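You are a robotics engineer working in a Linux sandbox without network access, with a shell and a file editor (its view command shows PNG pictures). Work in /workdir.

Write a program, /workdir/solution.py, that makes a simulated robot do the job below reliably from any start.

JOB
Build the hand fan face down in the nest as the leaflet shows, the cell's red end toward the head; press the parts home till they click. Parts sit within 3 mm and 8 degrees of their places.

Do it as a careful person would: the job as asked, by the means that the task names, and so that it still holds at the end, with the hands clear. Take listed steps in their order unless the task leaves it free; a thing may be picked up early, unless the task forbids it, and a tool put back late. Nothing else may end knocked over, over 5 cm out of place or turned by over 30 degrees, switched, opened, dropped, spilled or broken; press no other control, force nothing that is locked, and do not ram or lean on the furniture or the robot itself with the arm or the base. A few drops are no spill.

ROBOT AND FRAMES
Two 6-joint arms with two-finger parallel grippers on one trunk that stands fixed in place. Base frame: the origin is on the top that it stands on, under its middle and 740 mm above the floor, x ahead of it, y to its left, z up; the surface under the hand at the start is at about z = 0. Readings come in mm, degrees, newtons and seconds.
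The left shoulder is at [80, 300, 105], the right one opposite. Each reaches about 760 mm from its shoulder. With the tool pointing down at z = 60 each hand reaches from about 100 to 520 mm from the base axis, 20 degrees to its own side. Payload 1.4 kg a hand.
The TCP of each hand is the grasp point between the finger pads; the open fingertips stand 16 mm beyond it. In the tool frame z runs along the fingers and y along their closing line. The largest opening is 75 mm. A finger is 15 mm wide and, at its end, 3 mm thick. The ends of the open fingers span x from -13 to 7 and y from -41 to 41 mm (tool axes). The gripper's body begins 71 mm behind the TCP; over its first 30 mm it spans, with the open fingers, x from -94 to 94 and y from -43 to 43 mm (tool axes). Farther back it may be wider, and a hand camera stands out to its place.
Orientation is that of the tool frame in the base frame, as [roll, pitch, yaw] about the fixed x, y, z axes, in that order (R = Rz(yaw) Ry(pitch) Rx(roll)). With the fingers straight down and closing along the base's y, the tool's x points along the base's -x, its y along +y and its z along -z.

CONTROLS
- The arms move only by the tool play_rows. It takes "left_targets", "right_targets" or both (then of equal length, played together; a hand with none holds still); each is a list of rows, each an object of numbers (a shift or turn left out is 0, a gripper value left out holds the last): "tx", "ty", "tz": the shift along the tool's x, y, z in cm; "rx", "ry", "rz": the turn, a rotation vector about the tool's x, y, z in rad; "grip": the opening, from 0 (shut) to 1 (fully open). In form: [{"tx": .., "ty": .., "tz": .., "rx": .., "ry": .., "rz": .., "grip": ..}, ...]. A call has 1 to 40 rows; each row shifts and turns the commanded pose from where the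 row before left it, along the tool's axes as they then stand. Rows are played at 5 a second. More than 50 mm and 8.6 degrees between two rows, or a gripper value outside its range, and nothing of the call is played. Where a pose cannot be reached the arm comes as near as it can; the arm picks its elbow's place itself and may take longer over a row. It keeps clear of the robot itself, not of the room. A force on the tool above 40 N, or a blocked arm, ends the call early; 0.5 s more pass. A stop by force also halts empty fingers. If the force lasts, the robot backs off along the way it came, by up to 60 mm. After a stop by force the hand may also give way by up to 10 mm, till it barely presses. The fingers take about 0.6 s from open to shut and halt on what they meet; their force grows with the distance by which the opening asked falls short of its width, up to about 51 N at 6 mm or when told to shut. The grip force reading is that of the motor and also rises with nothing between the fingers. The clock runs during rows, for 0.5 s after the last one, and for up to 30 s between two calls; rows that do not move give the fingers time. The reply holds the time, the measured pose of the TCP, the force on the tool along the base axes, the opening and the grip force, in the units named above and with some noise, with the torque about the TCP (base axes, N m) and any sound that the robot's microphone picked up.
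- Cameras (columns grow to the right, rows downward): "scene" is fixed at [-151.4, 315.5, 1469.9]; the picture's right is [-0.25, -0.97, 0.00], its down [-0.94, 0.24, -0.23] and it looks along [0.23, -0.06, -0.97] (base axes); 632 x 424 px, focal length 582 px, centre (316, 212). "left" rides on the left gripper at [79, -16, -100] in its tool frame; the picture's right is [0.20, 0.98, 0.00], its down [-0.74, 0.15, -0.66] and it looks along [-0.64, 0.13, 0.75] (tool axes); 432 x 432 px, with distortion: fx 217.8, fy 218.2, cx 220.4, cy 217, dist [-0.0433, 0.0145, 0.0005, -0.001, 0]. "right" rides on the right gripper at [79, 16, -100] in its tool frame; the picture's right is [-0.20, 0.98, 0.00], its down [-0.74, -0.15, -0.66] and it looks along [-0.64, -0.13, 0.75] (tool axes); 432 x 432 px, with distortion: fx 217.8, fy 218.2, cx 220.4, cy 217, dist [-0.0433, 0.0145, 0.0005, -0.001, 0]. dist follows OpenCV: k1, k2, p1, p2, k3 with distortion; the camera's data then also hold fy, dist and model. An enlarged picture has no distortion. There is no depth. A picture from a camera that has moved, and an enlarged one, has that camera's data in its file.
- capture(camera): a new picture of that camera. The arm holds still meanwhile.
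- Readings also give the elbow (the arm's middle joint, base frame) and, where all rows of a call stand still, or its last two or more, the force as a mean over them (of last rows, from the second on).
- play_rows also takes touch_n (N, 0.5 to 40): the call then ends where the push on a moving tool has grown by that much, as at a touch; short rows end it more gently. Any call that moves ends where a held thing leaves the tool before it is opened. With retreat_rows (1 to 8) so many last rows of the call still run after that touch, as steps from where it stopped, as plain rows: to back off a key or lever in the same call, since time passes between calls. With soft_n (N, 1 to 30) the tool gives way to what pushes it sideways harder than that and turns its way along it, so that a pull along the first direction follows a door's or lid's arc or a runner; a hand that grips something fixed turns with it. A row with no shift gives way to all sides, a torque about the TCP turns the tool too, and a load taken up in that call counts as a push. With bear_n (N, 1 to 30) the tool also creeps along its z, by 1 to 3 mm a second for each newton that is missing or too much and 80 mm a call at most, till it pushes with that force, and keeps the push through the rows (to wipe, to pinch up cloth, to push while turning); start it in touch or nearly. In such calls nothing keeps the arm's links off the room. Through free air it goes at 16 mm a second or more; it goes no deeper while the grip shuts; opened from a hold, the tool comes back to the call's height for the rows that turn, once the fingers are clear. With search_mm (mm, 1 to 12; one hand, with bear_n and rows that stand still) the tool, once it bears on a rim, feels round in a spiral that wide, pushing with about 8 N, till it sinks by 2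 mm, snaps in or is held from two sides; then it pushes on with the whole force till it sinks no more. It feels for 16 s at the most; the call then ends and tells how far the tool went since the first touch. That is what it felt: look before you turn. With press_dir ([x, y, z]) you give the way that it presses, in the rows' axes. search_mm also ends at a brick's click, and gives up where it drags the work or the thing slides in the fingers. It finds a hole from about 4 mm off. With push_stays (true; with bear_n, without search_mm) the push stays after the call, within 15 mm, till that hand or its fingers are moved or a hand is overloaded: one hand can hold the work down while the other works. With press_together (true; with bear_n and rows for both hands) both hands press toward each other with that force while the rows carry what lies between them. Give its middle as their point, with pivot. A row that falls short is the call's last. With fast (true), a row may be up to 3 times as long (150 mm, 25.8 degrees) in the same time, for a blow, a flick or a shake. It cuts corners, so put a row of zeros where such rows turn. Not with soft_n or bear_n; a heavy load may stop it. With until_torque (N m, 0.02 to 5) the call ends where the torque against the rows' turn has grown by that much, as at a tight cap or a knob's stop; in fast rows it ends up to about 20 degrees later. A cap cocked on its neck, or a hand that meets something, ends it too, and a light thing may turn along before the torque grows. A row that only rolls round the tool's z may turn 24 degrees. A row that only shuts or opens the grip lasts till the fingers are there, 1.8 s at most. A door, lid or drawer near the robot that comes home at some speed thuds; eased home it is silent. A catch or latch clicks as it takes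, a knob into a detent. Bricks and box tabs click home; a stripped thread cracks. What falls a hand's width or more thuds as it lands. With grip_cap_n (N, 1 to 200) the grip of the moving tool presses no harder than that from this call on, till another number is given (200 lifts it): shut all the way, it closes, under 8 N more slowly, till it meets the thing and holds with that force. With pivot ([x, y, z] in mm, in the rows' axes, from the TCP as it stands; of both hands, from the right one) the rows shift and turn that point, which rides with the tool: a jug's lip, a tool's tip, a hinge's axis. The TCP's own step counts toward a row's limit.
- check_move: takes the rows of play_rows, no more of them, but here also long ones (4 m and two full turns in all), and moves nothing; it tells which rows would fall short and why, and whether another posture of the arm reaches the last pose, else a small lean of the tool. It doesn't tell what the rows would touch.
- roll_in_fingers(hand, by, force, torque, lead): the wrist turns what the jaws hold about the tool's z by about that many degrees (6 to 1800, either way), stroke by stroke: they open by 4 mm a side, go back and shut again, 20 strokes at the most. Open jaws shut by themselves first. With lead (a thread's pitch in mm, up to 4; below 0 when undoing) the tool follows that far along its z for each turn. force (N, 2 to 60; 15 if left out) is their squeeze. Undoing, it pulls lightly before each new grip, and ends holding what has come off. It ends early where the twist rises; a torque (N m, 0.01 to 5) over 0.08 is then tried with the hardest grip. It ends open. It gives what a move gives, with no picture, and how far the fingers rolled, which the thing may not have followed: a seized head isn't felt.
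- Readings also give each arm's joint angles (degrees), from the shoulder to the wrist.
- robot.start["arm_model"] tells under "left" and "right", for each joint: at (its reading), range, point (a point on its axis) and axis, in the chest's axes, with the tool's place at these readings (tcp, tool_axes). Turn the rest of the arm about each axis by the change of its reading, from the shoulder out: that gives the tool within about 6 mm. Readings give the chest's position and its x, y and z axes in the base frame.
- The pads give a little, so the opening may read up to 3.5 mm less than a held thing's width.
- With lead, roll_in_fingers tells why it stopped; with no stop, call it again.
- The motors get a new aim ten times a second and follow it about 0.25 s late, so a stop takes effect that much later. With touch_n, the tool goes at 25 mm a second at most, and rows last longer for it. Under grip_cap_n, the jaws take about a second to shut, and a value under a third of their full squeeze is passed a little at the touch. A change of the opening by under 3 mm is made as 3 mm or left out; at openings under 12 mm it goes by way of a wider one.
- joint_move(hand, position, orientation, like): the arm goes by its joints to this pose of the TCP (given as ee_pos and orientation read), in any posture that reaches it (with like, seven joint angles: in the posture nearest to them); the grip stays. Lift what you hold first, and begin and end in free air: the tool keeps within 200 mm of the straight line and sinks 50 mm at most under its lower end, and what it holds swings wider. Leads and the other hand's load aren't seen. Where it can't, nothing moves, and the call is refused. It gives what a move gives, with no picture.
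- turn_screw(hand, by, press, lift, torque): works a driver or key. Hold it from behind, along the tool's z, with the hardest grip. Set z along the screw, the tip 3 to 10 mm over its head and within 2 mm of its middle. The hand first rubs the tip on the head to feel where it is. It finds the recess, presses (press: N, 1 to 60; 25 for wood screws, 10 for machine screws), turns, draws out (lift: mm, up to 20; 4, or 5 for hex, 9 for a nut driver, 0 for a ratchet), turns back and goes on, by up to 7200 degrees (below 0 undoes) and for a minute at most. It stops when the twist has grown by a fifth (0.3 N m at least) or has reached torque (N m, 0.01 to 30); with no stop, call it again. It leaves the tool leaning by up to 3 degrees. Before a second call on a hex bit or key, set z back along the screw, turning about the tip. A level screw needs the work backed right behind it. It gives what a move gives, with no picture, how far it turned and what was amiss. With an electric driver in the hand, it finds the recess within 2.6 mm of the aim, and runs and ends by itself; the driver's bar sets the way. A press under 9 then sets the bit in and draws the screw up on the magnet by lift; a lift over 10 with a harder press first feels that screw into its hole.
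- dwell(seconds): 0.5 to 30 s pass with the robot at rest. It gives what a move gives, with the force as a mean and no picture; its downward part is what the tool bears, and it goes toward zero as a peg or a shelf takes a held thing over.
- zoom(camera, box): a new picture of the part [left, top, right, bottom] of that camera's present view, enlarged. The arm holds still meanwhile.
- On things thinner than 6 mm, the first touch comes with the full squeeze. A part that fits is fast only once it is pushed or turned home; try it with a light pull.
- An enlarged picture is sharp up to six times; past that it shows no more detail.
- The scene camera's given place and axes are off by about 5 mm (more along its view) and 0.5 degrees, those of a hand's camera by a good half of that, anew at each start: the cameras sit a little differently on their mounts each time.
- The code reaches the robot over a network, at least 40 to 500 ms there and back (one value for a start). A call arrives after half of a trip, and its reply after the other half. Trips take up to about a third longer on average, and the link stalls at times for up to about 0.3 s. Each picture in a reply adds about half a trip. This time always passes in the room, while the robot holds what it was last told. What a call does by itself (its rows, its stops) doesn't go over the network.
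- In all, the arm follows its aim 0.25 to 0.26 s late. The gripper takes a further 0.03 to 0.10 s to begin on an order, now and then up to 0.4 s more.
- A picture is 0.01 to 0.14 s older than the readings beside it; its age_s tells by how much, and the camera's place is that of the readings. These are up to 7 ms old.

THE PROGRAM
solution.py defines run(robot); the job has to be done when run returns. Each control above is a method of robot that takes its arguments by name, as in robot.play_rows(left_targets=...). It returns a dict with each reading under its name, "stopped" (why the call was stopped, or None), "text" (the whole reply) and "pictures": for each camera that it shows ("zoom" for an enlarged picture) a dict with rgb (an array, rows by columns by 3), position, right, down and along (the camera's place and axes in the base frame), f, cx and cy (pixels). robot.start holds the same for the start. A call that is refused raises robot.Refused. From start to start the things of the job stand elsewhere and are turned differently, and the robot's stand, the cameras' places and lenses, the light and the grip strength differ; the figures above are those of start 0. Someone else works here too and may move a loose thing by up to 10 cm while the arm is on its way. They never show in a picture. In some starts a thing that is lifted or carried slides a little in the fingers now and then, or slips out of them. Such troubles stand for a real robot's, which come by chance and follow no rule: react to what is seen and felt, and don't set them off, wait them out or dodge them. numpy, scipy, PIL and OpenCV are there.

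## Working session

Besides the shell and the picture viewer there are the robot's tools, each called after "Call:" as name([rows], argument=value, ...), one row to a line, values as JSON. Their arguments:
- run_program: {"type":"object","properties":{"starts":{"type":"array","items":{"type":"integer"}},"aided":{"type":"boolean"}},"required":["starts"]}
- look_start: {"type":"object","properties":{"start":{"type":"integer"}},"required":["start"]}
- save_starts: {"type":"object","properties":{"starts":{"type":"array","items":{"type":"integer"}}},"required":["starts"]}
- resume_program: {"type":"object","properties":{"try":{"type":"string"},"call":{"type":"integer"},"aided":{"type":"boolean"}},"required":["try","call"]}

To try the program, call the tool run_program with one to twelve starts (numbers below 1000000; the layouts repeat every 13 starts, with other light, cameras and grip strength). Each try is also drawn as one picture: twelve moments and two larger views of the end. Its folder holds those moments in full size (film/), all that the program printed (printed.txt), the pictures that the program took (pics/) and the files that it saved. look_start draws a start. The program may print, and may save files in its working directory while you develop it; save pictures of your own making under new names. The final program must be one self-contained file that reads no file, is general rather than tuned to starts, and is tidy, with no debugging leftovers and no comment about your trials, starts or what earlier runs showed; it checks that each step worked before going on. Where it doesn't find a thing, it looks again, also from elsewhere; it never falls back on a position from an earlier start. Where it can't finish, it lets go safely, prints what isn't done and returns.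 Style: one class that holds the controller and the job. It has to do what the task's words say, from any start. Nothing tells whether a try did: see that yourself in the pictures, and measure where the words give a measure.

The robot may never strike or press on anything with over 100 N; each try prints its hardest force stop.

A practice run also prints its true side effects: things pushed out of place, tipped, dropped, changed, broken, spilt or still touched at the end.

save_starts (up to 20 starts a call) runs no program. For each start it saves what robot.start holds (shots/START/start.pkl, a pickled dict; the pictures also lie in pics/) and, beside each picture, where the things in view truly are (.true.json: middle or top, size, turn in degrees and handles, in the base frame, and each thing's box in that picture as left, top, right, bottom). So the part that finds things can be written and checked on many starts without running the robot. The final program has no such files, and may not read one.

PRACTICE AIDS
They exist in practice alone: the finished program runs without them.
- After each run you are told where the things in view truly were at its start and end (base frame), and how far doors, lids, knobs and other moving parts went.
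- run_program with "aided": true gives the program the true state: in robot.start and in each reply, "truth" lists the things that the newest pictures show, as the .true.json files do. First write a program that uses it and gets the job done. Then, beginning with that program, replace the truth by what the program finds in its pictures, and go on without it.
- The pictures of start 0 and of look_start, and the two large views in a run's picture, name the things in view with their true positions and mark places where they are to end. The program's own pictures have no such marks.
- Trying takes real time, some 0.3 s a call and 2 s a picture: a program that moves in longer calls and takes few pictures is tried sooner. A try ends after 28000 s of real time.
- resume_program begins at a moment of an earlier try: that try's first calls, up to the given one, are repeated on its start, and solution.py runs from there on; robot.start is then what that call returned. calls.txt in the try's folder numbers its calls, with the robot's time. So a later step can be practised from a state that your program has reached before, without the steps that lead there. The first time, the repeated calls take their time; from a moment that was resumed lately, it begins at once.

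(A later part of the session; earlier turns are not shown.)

```bash
cd /workdir && cat src/a_geo.py src/b_vis.py
```

```text
"""Builds the hand fan in its nest, part by part as the leaflet shows.

Lengths are in mm and angles in degrees. Every part has an edge model in its own frame (origin under its
middle, +y toward the fan's head). Laying these models on the camera pictures gives the parts' poses, the
errors of the arms' readings and the pose of whatever is in the fingers.
"""
from types import SimpleNamespace

import cv2
import numpy as np
from scipy import ndimage
from scipy.optimize import least_squares
from scipy.spatial import cKDTree
from scipy.spatial.transform import Rotation

# ---------------------------------------------------------------- poses


def pose(p=(0, 0, 0), R=None):
    T = np.eye(4)
    T[:3, 3] = p
    if R is not None:
        T[:3, :3] = R
    return T


def rot(axes, degrees):
    return Rotation.from_euler(axes, degrees, degrees=True).as_matrix()


def spin(axis, degrees):
    return pose(R=rot(axis, degrees))


def inv(T):
    return pose(-T[:3, :3].T @ T[:3, 3], T[:3, :3].T)


def apply(T, points):
    return np.asarray(points, float) @ T[:3, :3].T + T[:3, 3]


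def rotvec(R):
    return Rotation.from_matrix(R[:3, :3]).as_rotvec()


def turn(vector):
    return cv2.Rodrigues(np.asarray(vector, float))[0]


def unit(v):
    return v / (np.linalg.norm(v, axis=-1, keepdims=True) + 1e-12)


def heading(T):
    return np.degrees(np.arctan2(T[1, 0] - T[0, 1], T[0, 0] + T[1, 1]))


def wrap(angle, period=360):
    return (angle + period / 2) % period - period / 2


def offset(A, B):
    """Shift (mm) and turn (radians) that bring pose A to pose B, in base axes."""
    return np.r_[B[:3, 3] - A[:3, 3], rotvec(B[:3, :3] @ A[:3, :3].T)]


def nudged(T, step):
    return pose(T[:3, 3] + step[:3], turn(step[3:]) @ T[:3, :3])


def raised(T, height):
    return pose([0, 0, height]) @ T


# ---------------------------------------------------------------- meshes


def loft(rings, closed=False):
    """Mesh through a row of equally long point rings, joined up or capped at both ends."""
    rings = np.asarray(rings, float)
    n, m = rings.shape[:2]
    faces = []
    for i in range(n if closed else n - 1):
        for j in range(m):
            a, b, c, d = i * m + j, i * m + (j + 1) % m, (i + 1) % n * m + (j + 1) % m, (i + 1) % n * m + j
            faces += [(a, b, c), (a, c, d)]
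    if not closed:
        for j in range(1, m - 1):
            faces += [(0, j + 1, j), ((n - 1) * m, (n - 1) * m + j, (n - 1) * m + j + 1)]
    V, F = rings.reshape(-1, 3), np.array(faces)
    return V, F if np.linalg.det(V[F]).sum() > 0 else F[:, ::-1]


def lathe(profile, first=0, last=360, sides=48):
    """An (r, z) outline turned about z."""
    r, z = np.array(profile, float).T
    whole = last - first == 360
    angles = np.radians(np.linspace(first, last, sides + 1)[:sides + 1 - whole])
    return loft([np.c_[r * np.cos(a), r * np.sin(a), z] for a in angles], whole)


def turned(profile):
    """A full round body with this (r, z) side."""
    a = np.arange(32) * np.pi / 16
    return loft([np.c_[r * np.cos(a), r * np.sin(a), np.full(32, z)] for r, z in profile])


def tube(inner, outer, low, high, **kw):
    return lathe([(inner, low), (outer, low), (outer, high), (inner, high)], **kw)


def disc(radius, low, high, at=(0, 0), sides=32):
    a = np.arange(sides) * 2 * np.pi / sides
    return prism(np.c_[at[0] + radius * np.cos(a), at[1] + radius * np.sin(a)], low, high)


def prism(outline, low, high, axes=(0, 1, 2)):
    """An outline drawn out along the third of the given axes."""
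    return loft([np.c_[outline, np.full(len(outline), h)][:, np.argsort(axes)] for h in (low, high)])


def box(x0, x1, y0, y1, z0, z1):
    return prism([(x0, y0), (x1, y0), (x1, y1), (x0, y1)], z0, z1)


def wire(path):
    """A hair-thin mesh along a level path."""
    path = np.array(path, float)
    side = np.cross(unit(np.gradient(path, axis=0)), [0, 0, 1])
    a = np.arange(4)[:, None] * np.pi / 2
    return loft([p + 0.1 * (np.cos(a) * s + np.sin(a) * [0, 0, 1]) for p, s in zip(path, side)])


def moved(mesh, T):
    return apply(T, mesh[0]), mesh[1]


def repeated(meshes, times):
    return [moved(mesh, spin("z", 360 * k / times)) for mesh in meshes for k in range(times)]


def mirrored(mesh):
    return [mesh, (mesh[0] * [-1, 1, 1], mesh[1][:, ::-1])]


def solid(meshes, plain=()):
    """Meshes joined into one shape, with the edges that a camera can see; those of plain meshes are left out."""
    marked, meshes = len(meshes), [*meshes, *plain]
    starts = np.cumsum([0] + [len(V) for V, _ in meshes])
    V = np.vstack([V for V, _ in meshes])
    F = np.vstack([F + s for (_, F), s in zip(meshes, starts)])
    a, b, c = V[F].transpose(1, 0, 2)
    normal = unit(np.cross(b - a, c - a))
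    sides = np.sort(F[:, [0, 1, 1, 2, 2, 0]].reshape(-1, 2), axis=1)
    order = np.lexsort(sides.T)
    edges, beside = sides[order[::2]], order.reshape(-1, 2) // 3
    bend = np.abs((normal[beside[:, 0]] * normal[beside[:, 1]]).sum(1))
    keep = (bend < 0.99995) & (edges[:, 0] < starts[marked])
    return SimpleNamespace(V=V, F=F, normal=normal, edges=edges[keep], beside=beside[keep], sharp=bend[keep] < 0.93,
                           gleam=0)


def joined(items):
    """One shape made of (shape, pose) pairs."""
    vertices, faces = (np.cumsum([0] + [len(getattr(shape, key)) for shape, _ in items]) for key in "VF")
    pieces = [(apply(T, s.V), s.F + v, s.normal @ T[:3, :3].T, s.edges + v, s.beside + f, s.sharp)
              for (s, T), v, f in zip(items, vertices, faces)]
    names = "V", "F", "normal", "edges", "beside", "sharp"
    return SimpleNamespace(gleam=0, **{name: np.concatenate(piece) for name, piece in zip(names, zip(*pieces))})


def facing(shape, eye):
    return ((eye - shape.V[shape.F[:, 0]]) * shape.normal).sum(1) > 0


def hides(shape, eye, points):
    """Which of the points lie behind the shape as seen from the eye."""
    a, b, c = (shape.V[shape.F[facing(shape, eye)]] - eye).transpose(1, 0, 2)
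    volume = (a * np.cross(b, c)).sum(1)[:, None]
    rays = (points - eye).astype(np.float32)
    u, v, w = (rays @ (np.cross(p, q) / volume).T.astype(np.float32) for p, q in ((b, c), (c, a), (a, b)))
    beyond = 1 + 0.25 / np.linalg.norm(rays, axis=1, keepdims=True)
    return ((np.minimum(np.minimum(u, v), w) > 0) & (u + v + w > beyond)).any(1)


def outline(shape, eye, count):
    """Evenly spread points on the visible edges, as edge numbers and shares of their length."""
    front = facing(shape, eye)[shape.beside]
    seen = np.flatnonzero((front[:, 0] != front[:, 1]) | (shape.sharp & front[:, 0]))
    a, b = shape.V[shape.edges[seen]].transpose(1, 0, 2)
    length = np.linalg.norm(np.cross(b - a, unit(a - eye)), axis=1) + 1e-6
    ends = np.cumsum(length)
    marks = (np.arange(count) + 0.5) * ends[-1] / count
    k = np.searchsorted(ends, marks)
    edge, share = seen[k], 1 - (ends[k] - marks) / length[k]
    free = ~hides(shape, eye, on_edges(shape, edge, share)[0])
    return edge[free], share[free]


def on_edges(shape, edge, share):
    a, b = shape.V[shape.edges[edge]].transpose(1, 0, 2)
    return a + share[:, None] * (b - a), unit(b - a)


# ---------------------------------------------------------------- pictures


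def camera_pose(picture):
    axes = np.c_[picture["right"], picture["down"], picture["along"]]
    return pose(picture["position"], Rotation.from_matrix(axes).as_matrix())


def as_view(picture, T):
    """A picture without distortion, taken from the camera pose T."""
    rgb = picture["rgb"]
    return SimpleNamespace(T=T, rgb=rgb, f=picture["f"], c=np.array([picture["cx"], picture["cy"]]) - 0.5,
                           size=np.array(rgb.shape[1::-1]), screens=[], responses={},
                           smooth=cv2.GaussianBlur(rgb.astype(np.float32), (0, 0), 0.7))


def project(view, points):
    X = apply(inv(view.T), points)
    return view.c + view.f * X[..., :2] / np.maximum(X[..., 2:], 1)


def inside(view, uv, margin=3):
    return ((uv > margin) & (uv < view.size - 1 - margin)).all(-1)


def ground(view, uv, height=0):
    """Where the rays through these pixels meet a level plane."""
    rays = np.insert((np.asarray(uv) - view.c) / view.f, 2, 1, axis=-1) @ view.T[:3, :3].T
    return view.T[:3, 3] + rays * (height - view.T[2, 3]) / np.minimum(rays[..., 2:], -1e-3)


def sample(image, uv):
    uv = np.float32(uv)
    return cv2.remap(image, uv[..., 0], uv[..., 1], cv2.INTER_LINEAR, borderMode=cv2.BORDER_REPLICATE)


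def pixels_per_mm(view, point):
    return view.f / max(apply(inv(view.T), point)[2], 1)


def unscreened(view, X, screens=()):
    """Which points are in the picture and behind none of the (shape, pose) screens."""
    keep = inside(view, project(view, X))
    for screen, S in [*view.screens, *screens]:
        keep[keep] = ~hides(screen, apply(inv(S), view.T[:3, 3]), apply(inv(S), X[keep]))
    return keep


def visible(view, shape, T, screens, count):
    edge, share = outline(shape, apply(inv(T), view.T[:3, 3]), count)
    keep = unscreened(view, apply(T, on_edges(shape, edge, share)[0]), screens)
    return edge[keep], share[keep]


def silhouette(view, shape, T):
    """Mask of the pixels that the shape covers."""
    mask = np.zeros(view.size[::-1], np.uint8)
    corners = apply(T, shape.V)[shape.F[facing(shape, apply(inv(T), view.T[:3, 3]))]]
    corners = corners[(apply(inv(view.T), corners)[..., 2] > 5).all(1)]
    for triangle in np.rint(project(view, corners)).astype(np.int32):
        cv2.fillConvexPoly(mask, triangle, 1)
    return mask


def green(view):
    r, g, b = view.smooth.transpose(2, 0, 1)
    return ((g - r) / (g + r + 10) > 0.07) & (g > 0.95 * b)


def redness(view, point):
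    r, g, b = sample(view.smooth, project(view, point)[None, None])[0, 0]
    return (r - max(g, b)) / (r + g + b + 30)


def lines(view, X, along):
    """Pixels of edge points and the normals of the edges there."""
    uv = project(view, X)
    t = unit(project(view, X + 0.1 * along) - uv)
    return uv, np.stack([-t[..., 1], t[..., 0]], -1)


def match(view, uv, normal, spread, gleam):
    """Offset along the normal to the likeliest colour step for each edge point, and how much it counts.

    With a gleam (pixels) it seeks the middle of a bright line of that half width instead."""
    reach = int(2.5 * (spread + gleam)) + 4
    s = np.arange(-reach, reach + 1)
    line = uv[:, None] + s[:, None] * normal[:, None]
    side = normal[:, None, ::-1] * [1.5, -1.5]
    colour = sum(sample(view.smooth, line + k * side) for k in (-1, 0, 1)) / 3
    if gleam:
        g = -0.5 * gleam ** 2 * ndimage.gaussian_filter1d(colour[..., 0], gleam, order=2, mode="nearest")[:, 1:-1]
    else:
        g = np.linalg.norm(colour[:, 2:] - colour[:, :-2], axis=2) / 2
    a, b, c = g[:, :-2], g[:, 1:-1], g[:, 2:]
    at = s[2:-2] + np.clip(0.5 * (a - c) / np.minimum(a - 2 * b + c, -1e-6), -0.5, 0.5)
    faint = np.minimum(2.5 + 0.045 * colour[:, 2:-2].mean(2), 8)
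    weight = ((b > a) & (b >= c) & (b > 2)) * b / (b + faint) * np.exp(-0.5 * (at / spread) ** 2)
    best = np.arange(len(uv)), weight.argmax(1)
    return at[best], weight[best]


def slopes(view, X, normal, centre):
    """How far edge points move along their normals (pixels) for a shift and a turn about the centre."""
    Y = apply(inv(view.T), X)
    g = np.c_[normal, -(normal * Y[:, :2]).sum(1) / Y[:, 2]] * view.f / Y[:, 2:] @ view.T[:3, :3].T
    return np.c_[g, np.cross(X - centre, g)]


def responses(view, shrink):
    """For eight directions, how clearly an edge of that direction passes each pixel of a smaller copy."""
    if shrink not in view.responses:
        small = cv2.resize(view.smooth, None, fx=1 / shrink, fy=1 / shrink, interpolation=cv2.INTER_AREA)
        gx, gy = (cv2.Sobel(small, cv2.CV_32F, *d, scale=1 / 8) for d in ((1, 0), (0, 1)))
        g = [np.linalg.norm(gx * np.float32(np.cos(a)) + gy * np.float32(np.sin(a)), axis=2)
             for a in np.arange(8) * np.pi / 8]
        view.responses[shrink] = [cv2.GaussianBlur((g[k] - g[k - 4]).clip(0) / (g[k] + 6), (0, 0), 0.8)
                                  for k in range(8)]
    return view.responses[shrink]


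def search(view, shape, poses, radius, cell, screens=(), keep=4):
    """The best fitting few of the poses, each shifted level by up to the radius."""
    scale = pixels_per_mm(view, poses[0][:3, 3])
    shrink = max(1, round(cell * scale))
    n = int(min(radius * scale / shrink + 1, 150))
    maps = [cv2.copyMakeBorder(m, n, n, n, n, cv2.BORDER_CONSTANT, value=float(m.mean()))
            for m in responses(view, shrink)]
    found = []
    for T in poses:
        X, along = on_edges(shape, *visible(view, shape, T, screens, 350))
        if len(X) < 15:
            continue
        X = apply(T, X)
        uv, normal = lines(view, X, along @ T[:3, :3].T)
        kinds = np.round(np.arctan2(normal[:, 1], normal[:, 0]) * 8 / np.pi).astype(int) % 8
        cells = np.clip((uv + 0.5) / shrink, 0, np.array(maps[0].shape[::-1]) - 2 * n - 1).astype(int)
        score = sum(maps[k][v:v + 2 * n + 1, u:u + 2 * n + 1] for k, (u, v) in zip(kinds, cells)) / (len(X) + 10)
        middle = X.mean(0)
        for _ in range(2):
            _, best, _, at = cv2.minMaxLoc(score)
            cv2.circle(score, at, 3, 0, -1)
            shift = ground(view, project(view, middle) + (np.array(at) - n) * shrink, middle[2]) - middle
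            found.append((best, pose(shift) @ T))
    return [T for _, T in sorted(found, key=lambda f: -f[0])[:keep]]


def spread_of(sigma, axes=np.eye(4)):
    """Covariance for deviations given in mm and degrees along and about the axes of a pose."""
    R = np.kron(np.eye(2), axes[:3, :3])
    return R @ np.diag(np.r_[sigma[:3], np.radians(sigma[3:])] ** 2) @ R.T


def fit(sights, T, sigma, reach, screens=(), expected=None, count=700):
    """Pose that lays each (view, shape) pair's edges on its picture, from up to reach (mm) off.

    It is held to the expected pose by sigma. Edges may all lie a trifle wide or narrow, so size alone does not
    settle the distance. Gives the pose, the share of the edges that were met, and the covariance."""
    expected = T if expected is None else expected
    firm = np.linalg.inv(spread_of(sigma) if np.ndim(sigma) == 1 else sigma)
    view, shape = sights[0]
    widest = max(reach * pixels_per_mm(view, apply(T, shape.V.mean(0))), 2)
    for spread in np.geomspace(widest, 1.2, 2 + int(np.log(widest / 1.2) / 0.5)):
        marks = [(view, shape, *on_edges(shape, *visible(view, shape, T, screens, count))) for view, shape in sights]
        marks = [m for m in marks if len(m[2]) > 5]
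        if not marks:
            return T, 0.0, np.linalg.inv(firm)
        for _ in range(3):
            H, b, met = np.pad(firm, (0, 1)), np.append(firm @ offset(T, expected), 0), []
            H[6, 6] = (0.04 + 0.2 * sights[0][1].gleam) ** -2
            for view, shape, X, along in marks:
                X = apply(T, X)
                uv, normal = lines(view, X, along @ T[:3, :3].T)
                away, weight = match(view, uv, normal, spread, shape.gleam * pixels_per_mm(view, T[:3, 3]))
                J, arms = slopes(view, X, normal, T[:3, 3]), X - X.mean(0)
                J = np.c_[J, (J[:, :3] * arms).sum(1) / np.linalg.norm(arms, axis=1).mean()]
                met.append(weight)
                weight = weight / (spread ** 2 + 2 * away ** 2) * 250 / count
                H += J.T @ (J * weight[:, None])
                b += J.T @ (away * weight)
            T = nudged(T, np.linalg.solve(H, b)[:6])
    met = np.concatenate(met)
    return T, met.sum() / (len(met) + 10), np.linalg.inv(H)[:6, :6]


def best_fit(view, shape, guesses, *args, **more):
    """The best of the fits that begin at the guesses."""
    return max((fit([(view, shape)], T, *args, **more) for T in guesses), key=lambda f: f[1], default=(None, 0, None))


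def at_height(view, part, T, height):
    """The pose T moved along the line of sight till it has the given height."""
    ray = apply(T, part.middle) - view.T[:3, 3]
    return pose(ray * (height - T[2, 3]) / ray[2]) @ T
```

```bash
cd /workdir && cat src/c_models.py src/d_arm.py
```

```text
# ---------------------------------------------------------------- models


def nest():
    plate = loft([[(-49.35 + e, -164.4 + e, z), (49.35 - e, -164.4 + e, z), (49.35 - e, 44.15 - e, z),
                   (-49.35 + e, 44.15 - e, z)] for e, z in ((0, 8.9), (0, 9.3), (0.7, 10))])
    cheek = prism([(17.5, 22.9), (23.9, 22.9), (23.9, 30.7), (19.5, 33.1), (17.5, 30.4)], -118, -104.2, (0, 2, 1))
    return solid([plate, lathe([(30, 10), (37, 10), (37, 16.9), (31.8, 16.9), (30, 14.85)]),
                  box(-23.9, 23.9, -118, -104.2, 10, 22.9), *mirrored(cheek), box(-7.8, 7.8, -158, -148.3, 10, 32.15),
                  *[disc(4.2, 10, 12, (x, y), 12) for x in (-41.15, 41.15) for y in (-156.2, 35.7)]],
                 [box(-49.3, 49.3, -164.3, 44.1, 0, 8.9)])


PEDESTALS = (-50, 0, 50)


def pallet():
    return solid([box(-75, 75, -28, 28, 0, 5)], [box(x - 6, x + 6, -6, 6, 5, 14) for x in PEDESTALS])


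def housing():
    foot = [(27.55, 4.9), (25.4, 4.9), (25.4, 0), (28.3, 0), (29.5, 1.25)]
    rim = [(29.5, 26), (28.25, 26), (27.55, 24.7), (27.55, 22.1), (24.45, 22.1), (24.45, 20.3), (27.55, 20.3)]
    post = prism([(10.4, 6.25), (11.8, 6.25), (11.8, 11.95), (10.4, 10.65)], 7, 11.8, (0, 2, 1))
    return solid([lathe(foot + rim, -50.2, 230.2, 40), lathe(foot + [(29.5, 12.8), (27.55, 12.8)], 230.2, 309.8, 10),
                  disc(18.05, 0, 6.25, sides=40), *repeated(mirrored(post), 4)])


def tile():
    return solid([box(-10.05, 10.05, -10.05, 10.05, z, z + 0.65) for z in (0.15, 3.2)], [box(-9, 9, -9, 9, 0.8, 3.2)])


def heat_sink():
    fins = [m for y, x in ((4, 8.6), (6, 7.4), (8, 5.2)) for m in mirrored(box(x, 10, y - 0.4, y + 0.4, 8.95, 9))]
    cup = lathe([(7.86, 3), (8.66, 3), (9.65, 8.95), (9.65, 9), (8.66, 9), (7.86, 7.95)], sides=32)
    return solid([box(-10, 10, -10, 10, 0, 2.95), cup, *repeated(fins, 4)], [tube(8, 9.55, 2.95, 8.9, sides=16)])


def motor():
    return solid([turned([(6.9, 0), (7.47, 0.6), (7.47, 2.4)]), disc(7.47, 2.4, 13.05), disc(0.9, 13.05, 20.7, sides=20)])


def rotor():
    blade = loft([[(r * np.cos(a), r * np.sin(a), 1.9 + 11.1 * s + e)
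                   for r, e in ((8.3, -0.27), (12.5, -0.27), (19.25, -0.27), (19.25, 0.27), (12.5, 0.27), (8.3, 0.27))
                   for a in [np.radians(68.75 * s + 0.2 * (r - 19.25))]] for s in np.linspace(0, 1, 7)])
    return solid([turned([(8.97, 0.85), (8.97, 14.4), (8.22, 16.6)]), *repeated([blade], 5)])


def frame():
    pairs = [box(15.27, 17.05, -130.45, -21.5, 4.8, 13), box(9.82, 14.87, -113.25, -59.15, 2, 9.84),
             *[box(9.82, 14.87, y - 0.92, y + 0.92, 9.84, 11.87) for y in (-76.85, -93.8)],
             *[box(13.93, 15.27, y - 3.9, y + 3.9, 9.84, 15.3) for y in (-58.15, -102.4)]]
    return solid([lathe([(23, 9), (27, 9), (27, 14.2), (26.35, 17), (23, 17)], -76.1, 256.1, 44),
                  tube(23, 27, 9, 12, first=256.1, last=283.9, sides=4), *[m for pair in pairs for m in mirrored(pair)],
                  box(-13.5, 13.5, -52.6, -27.15, 2, 8.6), box(-9, 9, -28.8, -27.6, 8.6, 11.55),
                  *[box(-3, 3, y - 0.3, y + 0.3, 4.8, 15.1) for y in (-53.35, -120.15)],
                  box(-15.27, 15.27, -121.6, -120.4, 2, 13), box(-10.2, 10.2, -124.57, -121.9, 9.1, 12.8),
                  box(-10.2, 10.2, -130.45, -127.5, 9.1, 12.8)],
                 [box(-15.27, 15.27, -130.35, -25, 1, 2), box(-10.1, 10.1, -130.35, -121.9, 2, 9.1)])


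def board():
    return solid([box(-13, 13, -11, 11, 0, 1.05), box(-5.8, 5.8, -5.8, 5.8, 1.05, 9.2),
                  box(-12.15, -7.65, -3.95, 3.95, 1.05, 4.45), box(7.65, 12.5, -4.25, 4.25, 1.05, 3.9),
                  box(-5, 3, 7.2, 10.15, 1.05, 2.5)])


def cell():
    return solid([moved(turned(profile), pose([0, 0, 9]) @ spin("x", -90))
                  for profile in ([(8.2, -32.3), (9, -31.5), (9, 20.3)], [(9, 20.3), (9, 30.4), (8.2, 31.2)])])


def clamp():
    return solid([box(-12.5, 12.5, -7.1, 7.1, 10.4, 11.4), *mirrored(box(9.9, 12.5, -7.1, 7.1, 0, 10.4))])


def wire_loop():
    bow = [(12.8 * np.cos(a), 11.9 * np.sin(a) - 1.4, 2) for a in np.linspace(np.pi, 2 * np.pi, 13)]
    shape = solid([wire([(-12.8, 16, 2), *bow, (12.8, 16, 2)]), *mirrored(wire([(8.7, 15.1, 2), (11.4, 15.1, 2)]))])
    shape.gleam = 1.1
    return shape


def shell():
    drum = lathe([(28.05, 0), (29.5, 0), (29.5, 31), (28.1, 31), (27.4, 30.15), (27.4, 24.3), (24.35, 24.3),
                  (24.35, 22.4), (28.05, 22.4)])
    steps = [box(-x, x, -124.5, -27.8, *z) for x, z in ((16.9, (0, 8)), (15.37, (8, 9.7)), (13.45, (9.7, 11.65)))]
    return solid([drum, *steps, box(-10.45, 10.45, -130.5, -124.5, 0, 11.65),
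                  *mirrored(box(29.5, 30.65, -1.8, 1.8, -14.2, 13.15))])


def grille():
    return solid([tube(24.87, 27, 1.4, 4.2), turned([(7, 3.7), (7, 12), (6.05, 13)])])


def trim_ring():
    return solid([lathe([(24.33, 0.2), (26, 0.2), (26, 3.6), (29.5, 3.6), (29.5, 9.75), (28.4, 11), (26.3, 11),
                         (24.33, 8.3)])])


TIP = 16.0
DOWN = pose(R=np.diag([-1.0, 1.0, -1.0]))
# Cross-sections of a finger: distance from its tip, back edge (tool x), inner and outer face (from the opening).
FINGER = np.array([(0, -6.3, 0, 2.5), (1, -7.2, 0, 3.05), (27, -28, 0.3, 7.6), (50, -49, 3, 17), (76, -94, 3, 27)])


def fingers(width, margin=0.0, sections=FINGER):
    m, w = margin, width / 2
    V, F = loft([[(x - m, w + a - m, z), (6.5 + m, w + a - m, z), (6.5 + m, w + b + m, z), (x - m, w + b + m, z)]
                 for d, x, a, b in sections for z in [TIP - d + m * (d == 0)]])
    return [(V, F), (V * [1, -1, 1], F[:, ::-1])]


def gripper(width, margin):
    return solid(fingers(width, margin) + [box(-94, 12, -70, 70, -95, -56)])


# ---------------------------------------------------------------- the parts, in the leaflet's order


def holds(tip, width, headings=(0,), leans=(0,), slack=9):
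    """Grasps with the middle of the fingertips at a point of the part; at heading 0 they close along its y."""
    return [SimpleNamespace(pose=pose(tip) @ spin("z", a) @ DOWN @ spin("y", lean) @ pose([0, 0, -TIP]), width=width,
                            opening=min(width + slack, 74), lean=abs(lean)) for a in headings for lean in leans]


def leaning(grasp, lean):
    """The grasp with the hand leaning further about its closing line, and a little higher for it."""
    T = pose([0, 0, 3.5 * abs(np.sin(np.radians(lean)))]) @ grasp.pose @ pose([0, 0, TIP]) @ spin("y", lean)
    return SimpleNamespace(**{**vars(grasp), "pose": T @ pose([0, 0, -TIP]), "lean": abs(lean)})


def new_part(name, shape, period=360, **more):
    """A thing that looks the same after each period of turn about its z.

    host, seat: the nest or the earlier part that takes it, and its place there. entries: heights above the seat
    at which it meets its guides. catch: height at which it waits to be clicked home. short: height at which the
    fingers have to let go. grasps: holds to fit it with. handles: more holds to move it with. presses: where
    fingertips push it home. squeeze: grip force (N). rests: how it can lie. red: a point where it is red."""
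    low, high = shape.V.min(0), shape.V.max(0)
    usual = dict(catch=0, short=0, handles=[], squeeze=200, rests=[np.eye(4)], red=None, near=None)
    return SimpleNamespace(name=name, shape=shape, period=period, turns=[spin("z", a) for a in range(0, 360, period)],
                           middle=(low + high) / 2, radius=np.linalg.norm(shape.V - (low + high) / 2, axis=1).max(),
                           **{**usual, **more})


def new_parts():
    along, across, any_way = (0, 180), (90, 270), range(0, 360, 30)
    square, round_ = 90, 15
    return [
        new_part("front housing", housing(), host="nest", seat=(0, 0, 10), entries=[7],
                 grasps=holds((0, 0, 12), 59, (60, 75, 90, 105, 120, 240, 255, 270, 285, 300), (0, 15, -15), 14),
                 presses=[holds((0, 0, 26), 55.5, (70, 90, 110, 250, 270, 290))]),
        new_part("cooler tile", tile(), square, host="front housing", seat=(0, 0, 6.25), entries=[5.7], short=3.5,
                 grasps=holds((0, 0, 1.3), 20), presses=[holds((0, 0, 4), 0)]),
        new_part("heat sink", heat_sink(), square, host="front housing", seat=(0, 0, 10.25), entries=[2], catch=0.7,
                 grasps=holds((0, 0, 3.5), 20), presses=[holds((0, 0, 9), 15, (0, 30, 60))]),
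        new_part("motor", motor(), round_, host="heat sink", seat=(0, 0, 3), entries=[6], catch=2,
                 rests=[np.eye(4), pose([0, 0, 7.47]) @ spin("x", 90)],
                 grasps=holds((0, 0, 7.5), 15), presses=[holds((0, 0, 13), 6)]),
        new_part("rotor", rotor(), 72, host="motor", seat=(0, 0, 14), entries=[7], catch=2,
                 grasps=holds((0, 0, 13.3), 18, (0, 18, 36, 54)), presses=[holds((0, 0, 16.6), 0, (0, 36))]),
        new_part("frame", frame(), host="nest", seat=(0, 0, 23), entries=[10, 4.5], catch=1,
                 grasps=holds((0, -55, 6), 34, across, (0, 15, -15)), handles=holds((0, -85, 6), 34, across),
                 presses=[holds((0, 0, 17), 47, (60, 90, 120, 240, 270, 300))]),
        new_part("driver board", board(), host="frame", seat=(0, -40.6, 8.6), entries=[6.5], catch=1.5,
                 red=(-9.9, 0, 4.45), presses=[holds((0, 0, 9.2), 0, any_way)],
                 grasps=holds((0, 0, 5.3), 11.6, across, slack=7) + holds((0, 0, 4), 11.6, along, slack=7)),
        new_part("cell", cell(), host="frame", seat=(0, -86.7, 2), entries=[13.3], catch=2, short=3.5,
                 red=(0, 25.5, 18), grasps=holds((0, 0, 6.5), 18, across), presses=[holds((0, 0, 18), 0, any_way)],
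                 handles=holds((0, -22, 4), 18, across) + holds((0, 21, 4), 18, across)),
        new_part("cell clamp", clamp(), 180, host="frame", seat=(0, -85.3, 9.84), entries=[3.5], catch=1,
                 grasps=holds((0, 0, 5), 25, [90]), handles=holds((0, 0, 6), 14.2),
                 presses=[holds((0, 0, 11.4), 0, any_way)]),
        new_part("wire loop", wire_loop(), host="frame", seat=(0, -141.2, 8.5), entries=[4], catch=1,
                 grasps=holds((0, 1, -0.5), 28.6, across), presses=[holds((0, 6, 3.5), 23, across)]),
        new_part("back shell", shell(), host="frame", seat=(0, 0, 13), entries=[14.5, 5], catch=2.4, squeeze=12,
                 rests=[pose([0, 0, 14.7]) @ spin("x", 6.3)],
                 grasps=holds((0, -66, 2), 33.8, [90], (0, -15)) + holds((0, -48, 2), 33.8, [270], (0, 15, -15)),
                 presses=[holds((0, 0, 31), 55.5, any_way), holds((0, -85, 11.65), 15, any_way)]),
        new_part("grille", grille(), round_, host="back shell", seat=(0, 0, 24.3), entries=[7],
                 grasps=holds((0, 0, 6.5), 14), presses=[holds((0, 0, 13), 0)]),
        new_part("trim ring", trim_ring(), round_, host="back shell", seat=(0, 0, 27.4), entries=[4], catch=1.5,
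                 squeeze=20, grasps=holds((0, 0, 5), 59, slack=14), presses=[holds((0, 0, 11), 52)])]


# ---------------------------------------------------------------- the arms

SHOULDER = (20.0, 105.0)
LINKS = np.array([264.0, 252.25, 74.0])
ELBOW_SET = 13.76
WRIST_TO_TCP = np.array([44.0, 0.0, 166.3])
LIMITS = np.array([(-148, 148), (-88, 118), (20, 175), (-88, 88), (-88, 88), (-118, 118)], float)
FRICTION = np.array([0.21, 0.55, 0.5, 0.31, 0.41, 0.37])
BACKLASH = np.array([0.15, 0, 0, 0.05, 0.05, 0])
STIFFNESS = np.array([80, 80, 80, 10, 10, 10]) * 1000 * (np.pi / 180) ** 2


def arm_chain(build, q):
    """Shoulder, elbow, wrist pitch joint and wrist centre for the joint angles q.

    The build tells where the arm stands and how the tool sits on its flange."""
    pitch = np.radians([q[1], q[1] + q[2] - ELBOW_SET, q[1] + q[2] + q[3]])
    out = np.cumsum([SHOULDER[0], *LINKS * np.sin(pitch)])
    up = np.cumsum([SHOULDER[1], *LINKS * np.cos(pitch)])
    return apply(build.stand, np.array([out * np.cos(np.radians(q[0])), out * np.sin(np.radians(q[0])), up]).T)


def tool_pose(build, q):
    a = np.radians(q)
    R = build.stand[:3, :3] @ turn([0, 0, a[0]]) @ turn([0, a[1:4].sum(), 0]) @ turn([a[4], 0, 0]) @ turn([0, 0, a[5]])
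    return pose(arm_chain(build, q)[-1] + R @ WRIST_TO_TCP, R) @ build.flange


def joint_angles(build, T):
    """Joint angles for a tool pose; out of reach they leave LIMITS."""
    T = inv(build.stand) @ T @ inv(build.flange)
    x, y, z = T[:3, 3] - T[:3, :3] @ WRIST_TO_TCP
    swing = np.arctan2(y, x)
    M = turn([0, 0, -swing]) @ T[:3, :3]
    pitch = np.arctan2(M[0, 2], M[2, 2]) % (2 * np.pi)
    out, up = np.hypot(x, y) - SHOULDER[0] - LINKS[2] * np.sin(pitch), z - SHOULDER[1] - LINKS[2] * np.cos(pitch)
    a, b = LINKS[:2]
    bend = np.arccos(min(max((out ** 2 + up ** 2 - a ** 2 - b ** 2) / (2 * a * b), -1), 1))
    shoulder = np.arctan2(out, up) - np.arctan2(b * np.sin(bend), a + b * np.cos(bend))
    elbow = bend + np.radians(ELBOW_SET)
    return np.degrees([swing, shoulder, elbow, pitch - shoulder - elbow, -np.arcsin(min(max(M[1, 2], -1), 1)),
                       np.arctan2(M[1, 0], M[1, 1])])


def jacobian(build, q, point):
    """How a point that rides with the tool moves for a degree of each joint."""
    local = apply(inv(tool_pose(build, q)), point)
    return np.array([apply(tool_pose(build, q + d), local) - point for d in np.eye(6) / 100]).T * 100


def room_in_joints(q):
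    return min((q - LIMITS[:, 0]).min(), (LIMITS[:, 1] - q).min())


def straight(A, B, step, turn_step=6.0):
    """Poses from A (left out) to B along a straight line."""
    d = offset(A, B)
    n = int(max(np.linalg.norm(d[:3]) / step, np.degrees(np.linalg.norm(d[3:])) / turn_step)) + 1
    return [nudged(A, d * k / n) for k in range(1, n + 1)]


def grid(xs, ys, zs):
    return np.stack(np.meshgrid(xs, ys, zs), -1).reshape(-1, 3)


def finger_points():
    """Points on one finger, with its inner face at y = 0."""
    points = []
    for d in (0, 1.5, 3, 5, 7, 9, 12, 15, 19, 23, 28, 34, 41, 50, 58, 67, 76):
        back, inner, outer = (np.interp(d, FINGER[:, 0], FINGER[:, k]) for k in (1, 2, 3))
        back = min(back, -6.3 - 0.94 * d)
        points.append(grid(np.linspace(back, 6.5, 9 + (d > 8) * 5), np.linspace(inner, outer, 3), [TIP - d]))
    return np.vstack(points)


FINGER_POINTS = finger_points()
BALL = unit(np.array([p for p in grid(*[(-1, -0.4, 0.4, 1)] * 3) if np.abs(p).max() == 1]))
HAND_POINTS = np.vstack([grid(np.linspace(-94, 8, 8), np.linspace(-62, 62, 9), [-60, -95]),
                         grid([20, 40, 58, 79, 100], [-36, -12, 12, 36], [-84, -125]),
                         *[BALL * 38 + [-44, 0, z] for z in (-125, -166)]])


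def arm_points(build, q, T):
    """Points on the hand's body, the wrist and the forearm."""
    _, elbow, pitch_joint, wrist = arm_chain(build, q)
    outward = np.cross(pitch_joint - wrist, [np.sin(np.radians(q[0])), -np.cos(np.radians(q[0])), 0]) / LINKS[2]
    balls = [wrist + 45 * outward, pitch_joint, *[pitch_joint + (elbow - pitch_joint) * s for s in (0.25, 0.5)]]
    return np.vstack([apply(T, HAND_POINTS), *[BALL * 42 + p for p in balls]])


def room_from_self(arm, q, T, width):
    """How far the hand is from the limit that the robot keeps round the arm's own foot and upper arm."""
    finger = FINGER_POINTS[::4] + [0, width / 2, 0]
    body = grid([-94, -64, -35, -6], [-44, 0, 44], [-60, -95])
    points = apply(T, np.vstack([finger, finger * [1, -1, 1], body, [77.5, -16 * arm.outward, -115]]))
    radii = np.append(np.zeros(len(points) - 1), 17)
    foot = np.linalg.norm((np.abs(points - [*arm.base, 0]) - [8.5, 84, 46.5]).clip(0), axis=1) - 26
    shoulder, elbow = arm_chain(arm.build, q)[:2]
    share = ((points - shoulder) @ (elbow - shoulder) / LINKS[0] ** 2).clip(0, 1)
    upper = np.linalg.norm(points - shoulder - share[:, None] * (elbow - shoulder), axis=1) - 47
    return (np.minimum(foot, upper) - radii).min()


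# ---------------------------------------------------------------- the bench as a map of heights

MAP_CORNER, MAP_SIZE = np.array([-300, -850]), (1000, 1700)
MAT_CELL = 4
TALL = 400.0


def cells(points):
    """Map rows and columns of points."""
    index = np.clip(np.rint(points[..., :2] - MAP_CORNER).astype(int), 0, np.array(MAP_SIZE) - 1)
    return index[..., 0], index[..., 1]


def round_kernel(radius):
    return cv2.getStructuringElement(cv2.MORPH_ELLIPSE, (2 * radius + 1,) * 2)


def paint_heights(heights, shape, T):
    corners = apply(T, shape.V)[shape.F[shape.normal @ T[2, :3] > 0.02]]
    layer = np.zeros_like(heights)
    tops = corners[..., 2].max(1)
    pixels = np.rint((corners[..., :2] - MAP_CORNER)[..., ::-1] * 8).astype(np.int32)
    for k in np.argsort(tops):
        cv2.fillConvexPoly(layer, pixels[k], float(tops[k]), cv2.LINE_8, 3)
    np.maximum(heights, layer, out=heights)


def headroom(heights, points):
    return (points[:, 2] - heights[cells(points)]).min()


def widened(heights):
    """The map as it is and with everything on it widened, by margin."""
    maps = {0: heights, 1: cv2.dilate(heights, round_kernel(1)), 3: cv2.dilate(heights, round_kernel(3))}
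    for narrow, wide in ((3, 6), (6, 12), (12, 21)):
        maps[wide] = cv2.dilate(maps[narrow], round_kernel(3), iterations=(wide - narrow) // 3)
    return maps


def mat_points():
    x, y = np.meshgrid(*[np.arange(0, n, MAT_CELL) + c for n, c in zip(MAP_SIZE, MAP_CORNER)], indexing="ij")
    return np.stack([x, y, 0 * x], -1)


def behind_mat(mat, least):
    """Map of what lies beyond the last green seen in each lane: there the cartons and the leaflet stand."""
    mat = ndimage.binary_opening(mat, np.ones((2, 3)))
    last = (mat * np.arange(len(mat))[:, None]).max(0) * MAT_CELL
    last = ndimage.grey_opening(ndimage.grey_closing(last, 80 // MAT_CELL), 130 // MAT_CELL)
    return np.arange(MAP_SIZE[0])[:, None] > np.maximum(last, least - MAP_CORNER[0]).repeat(MAT_CELL)
```

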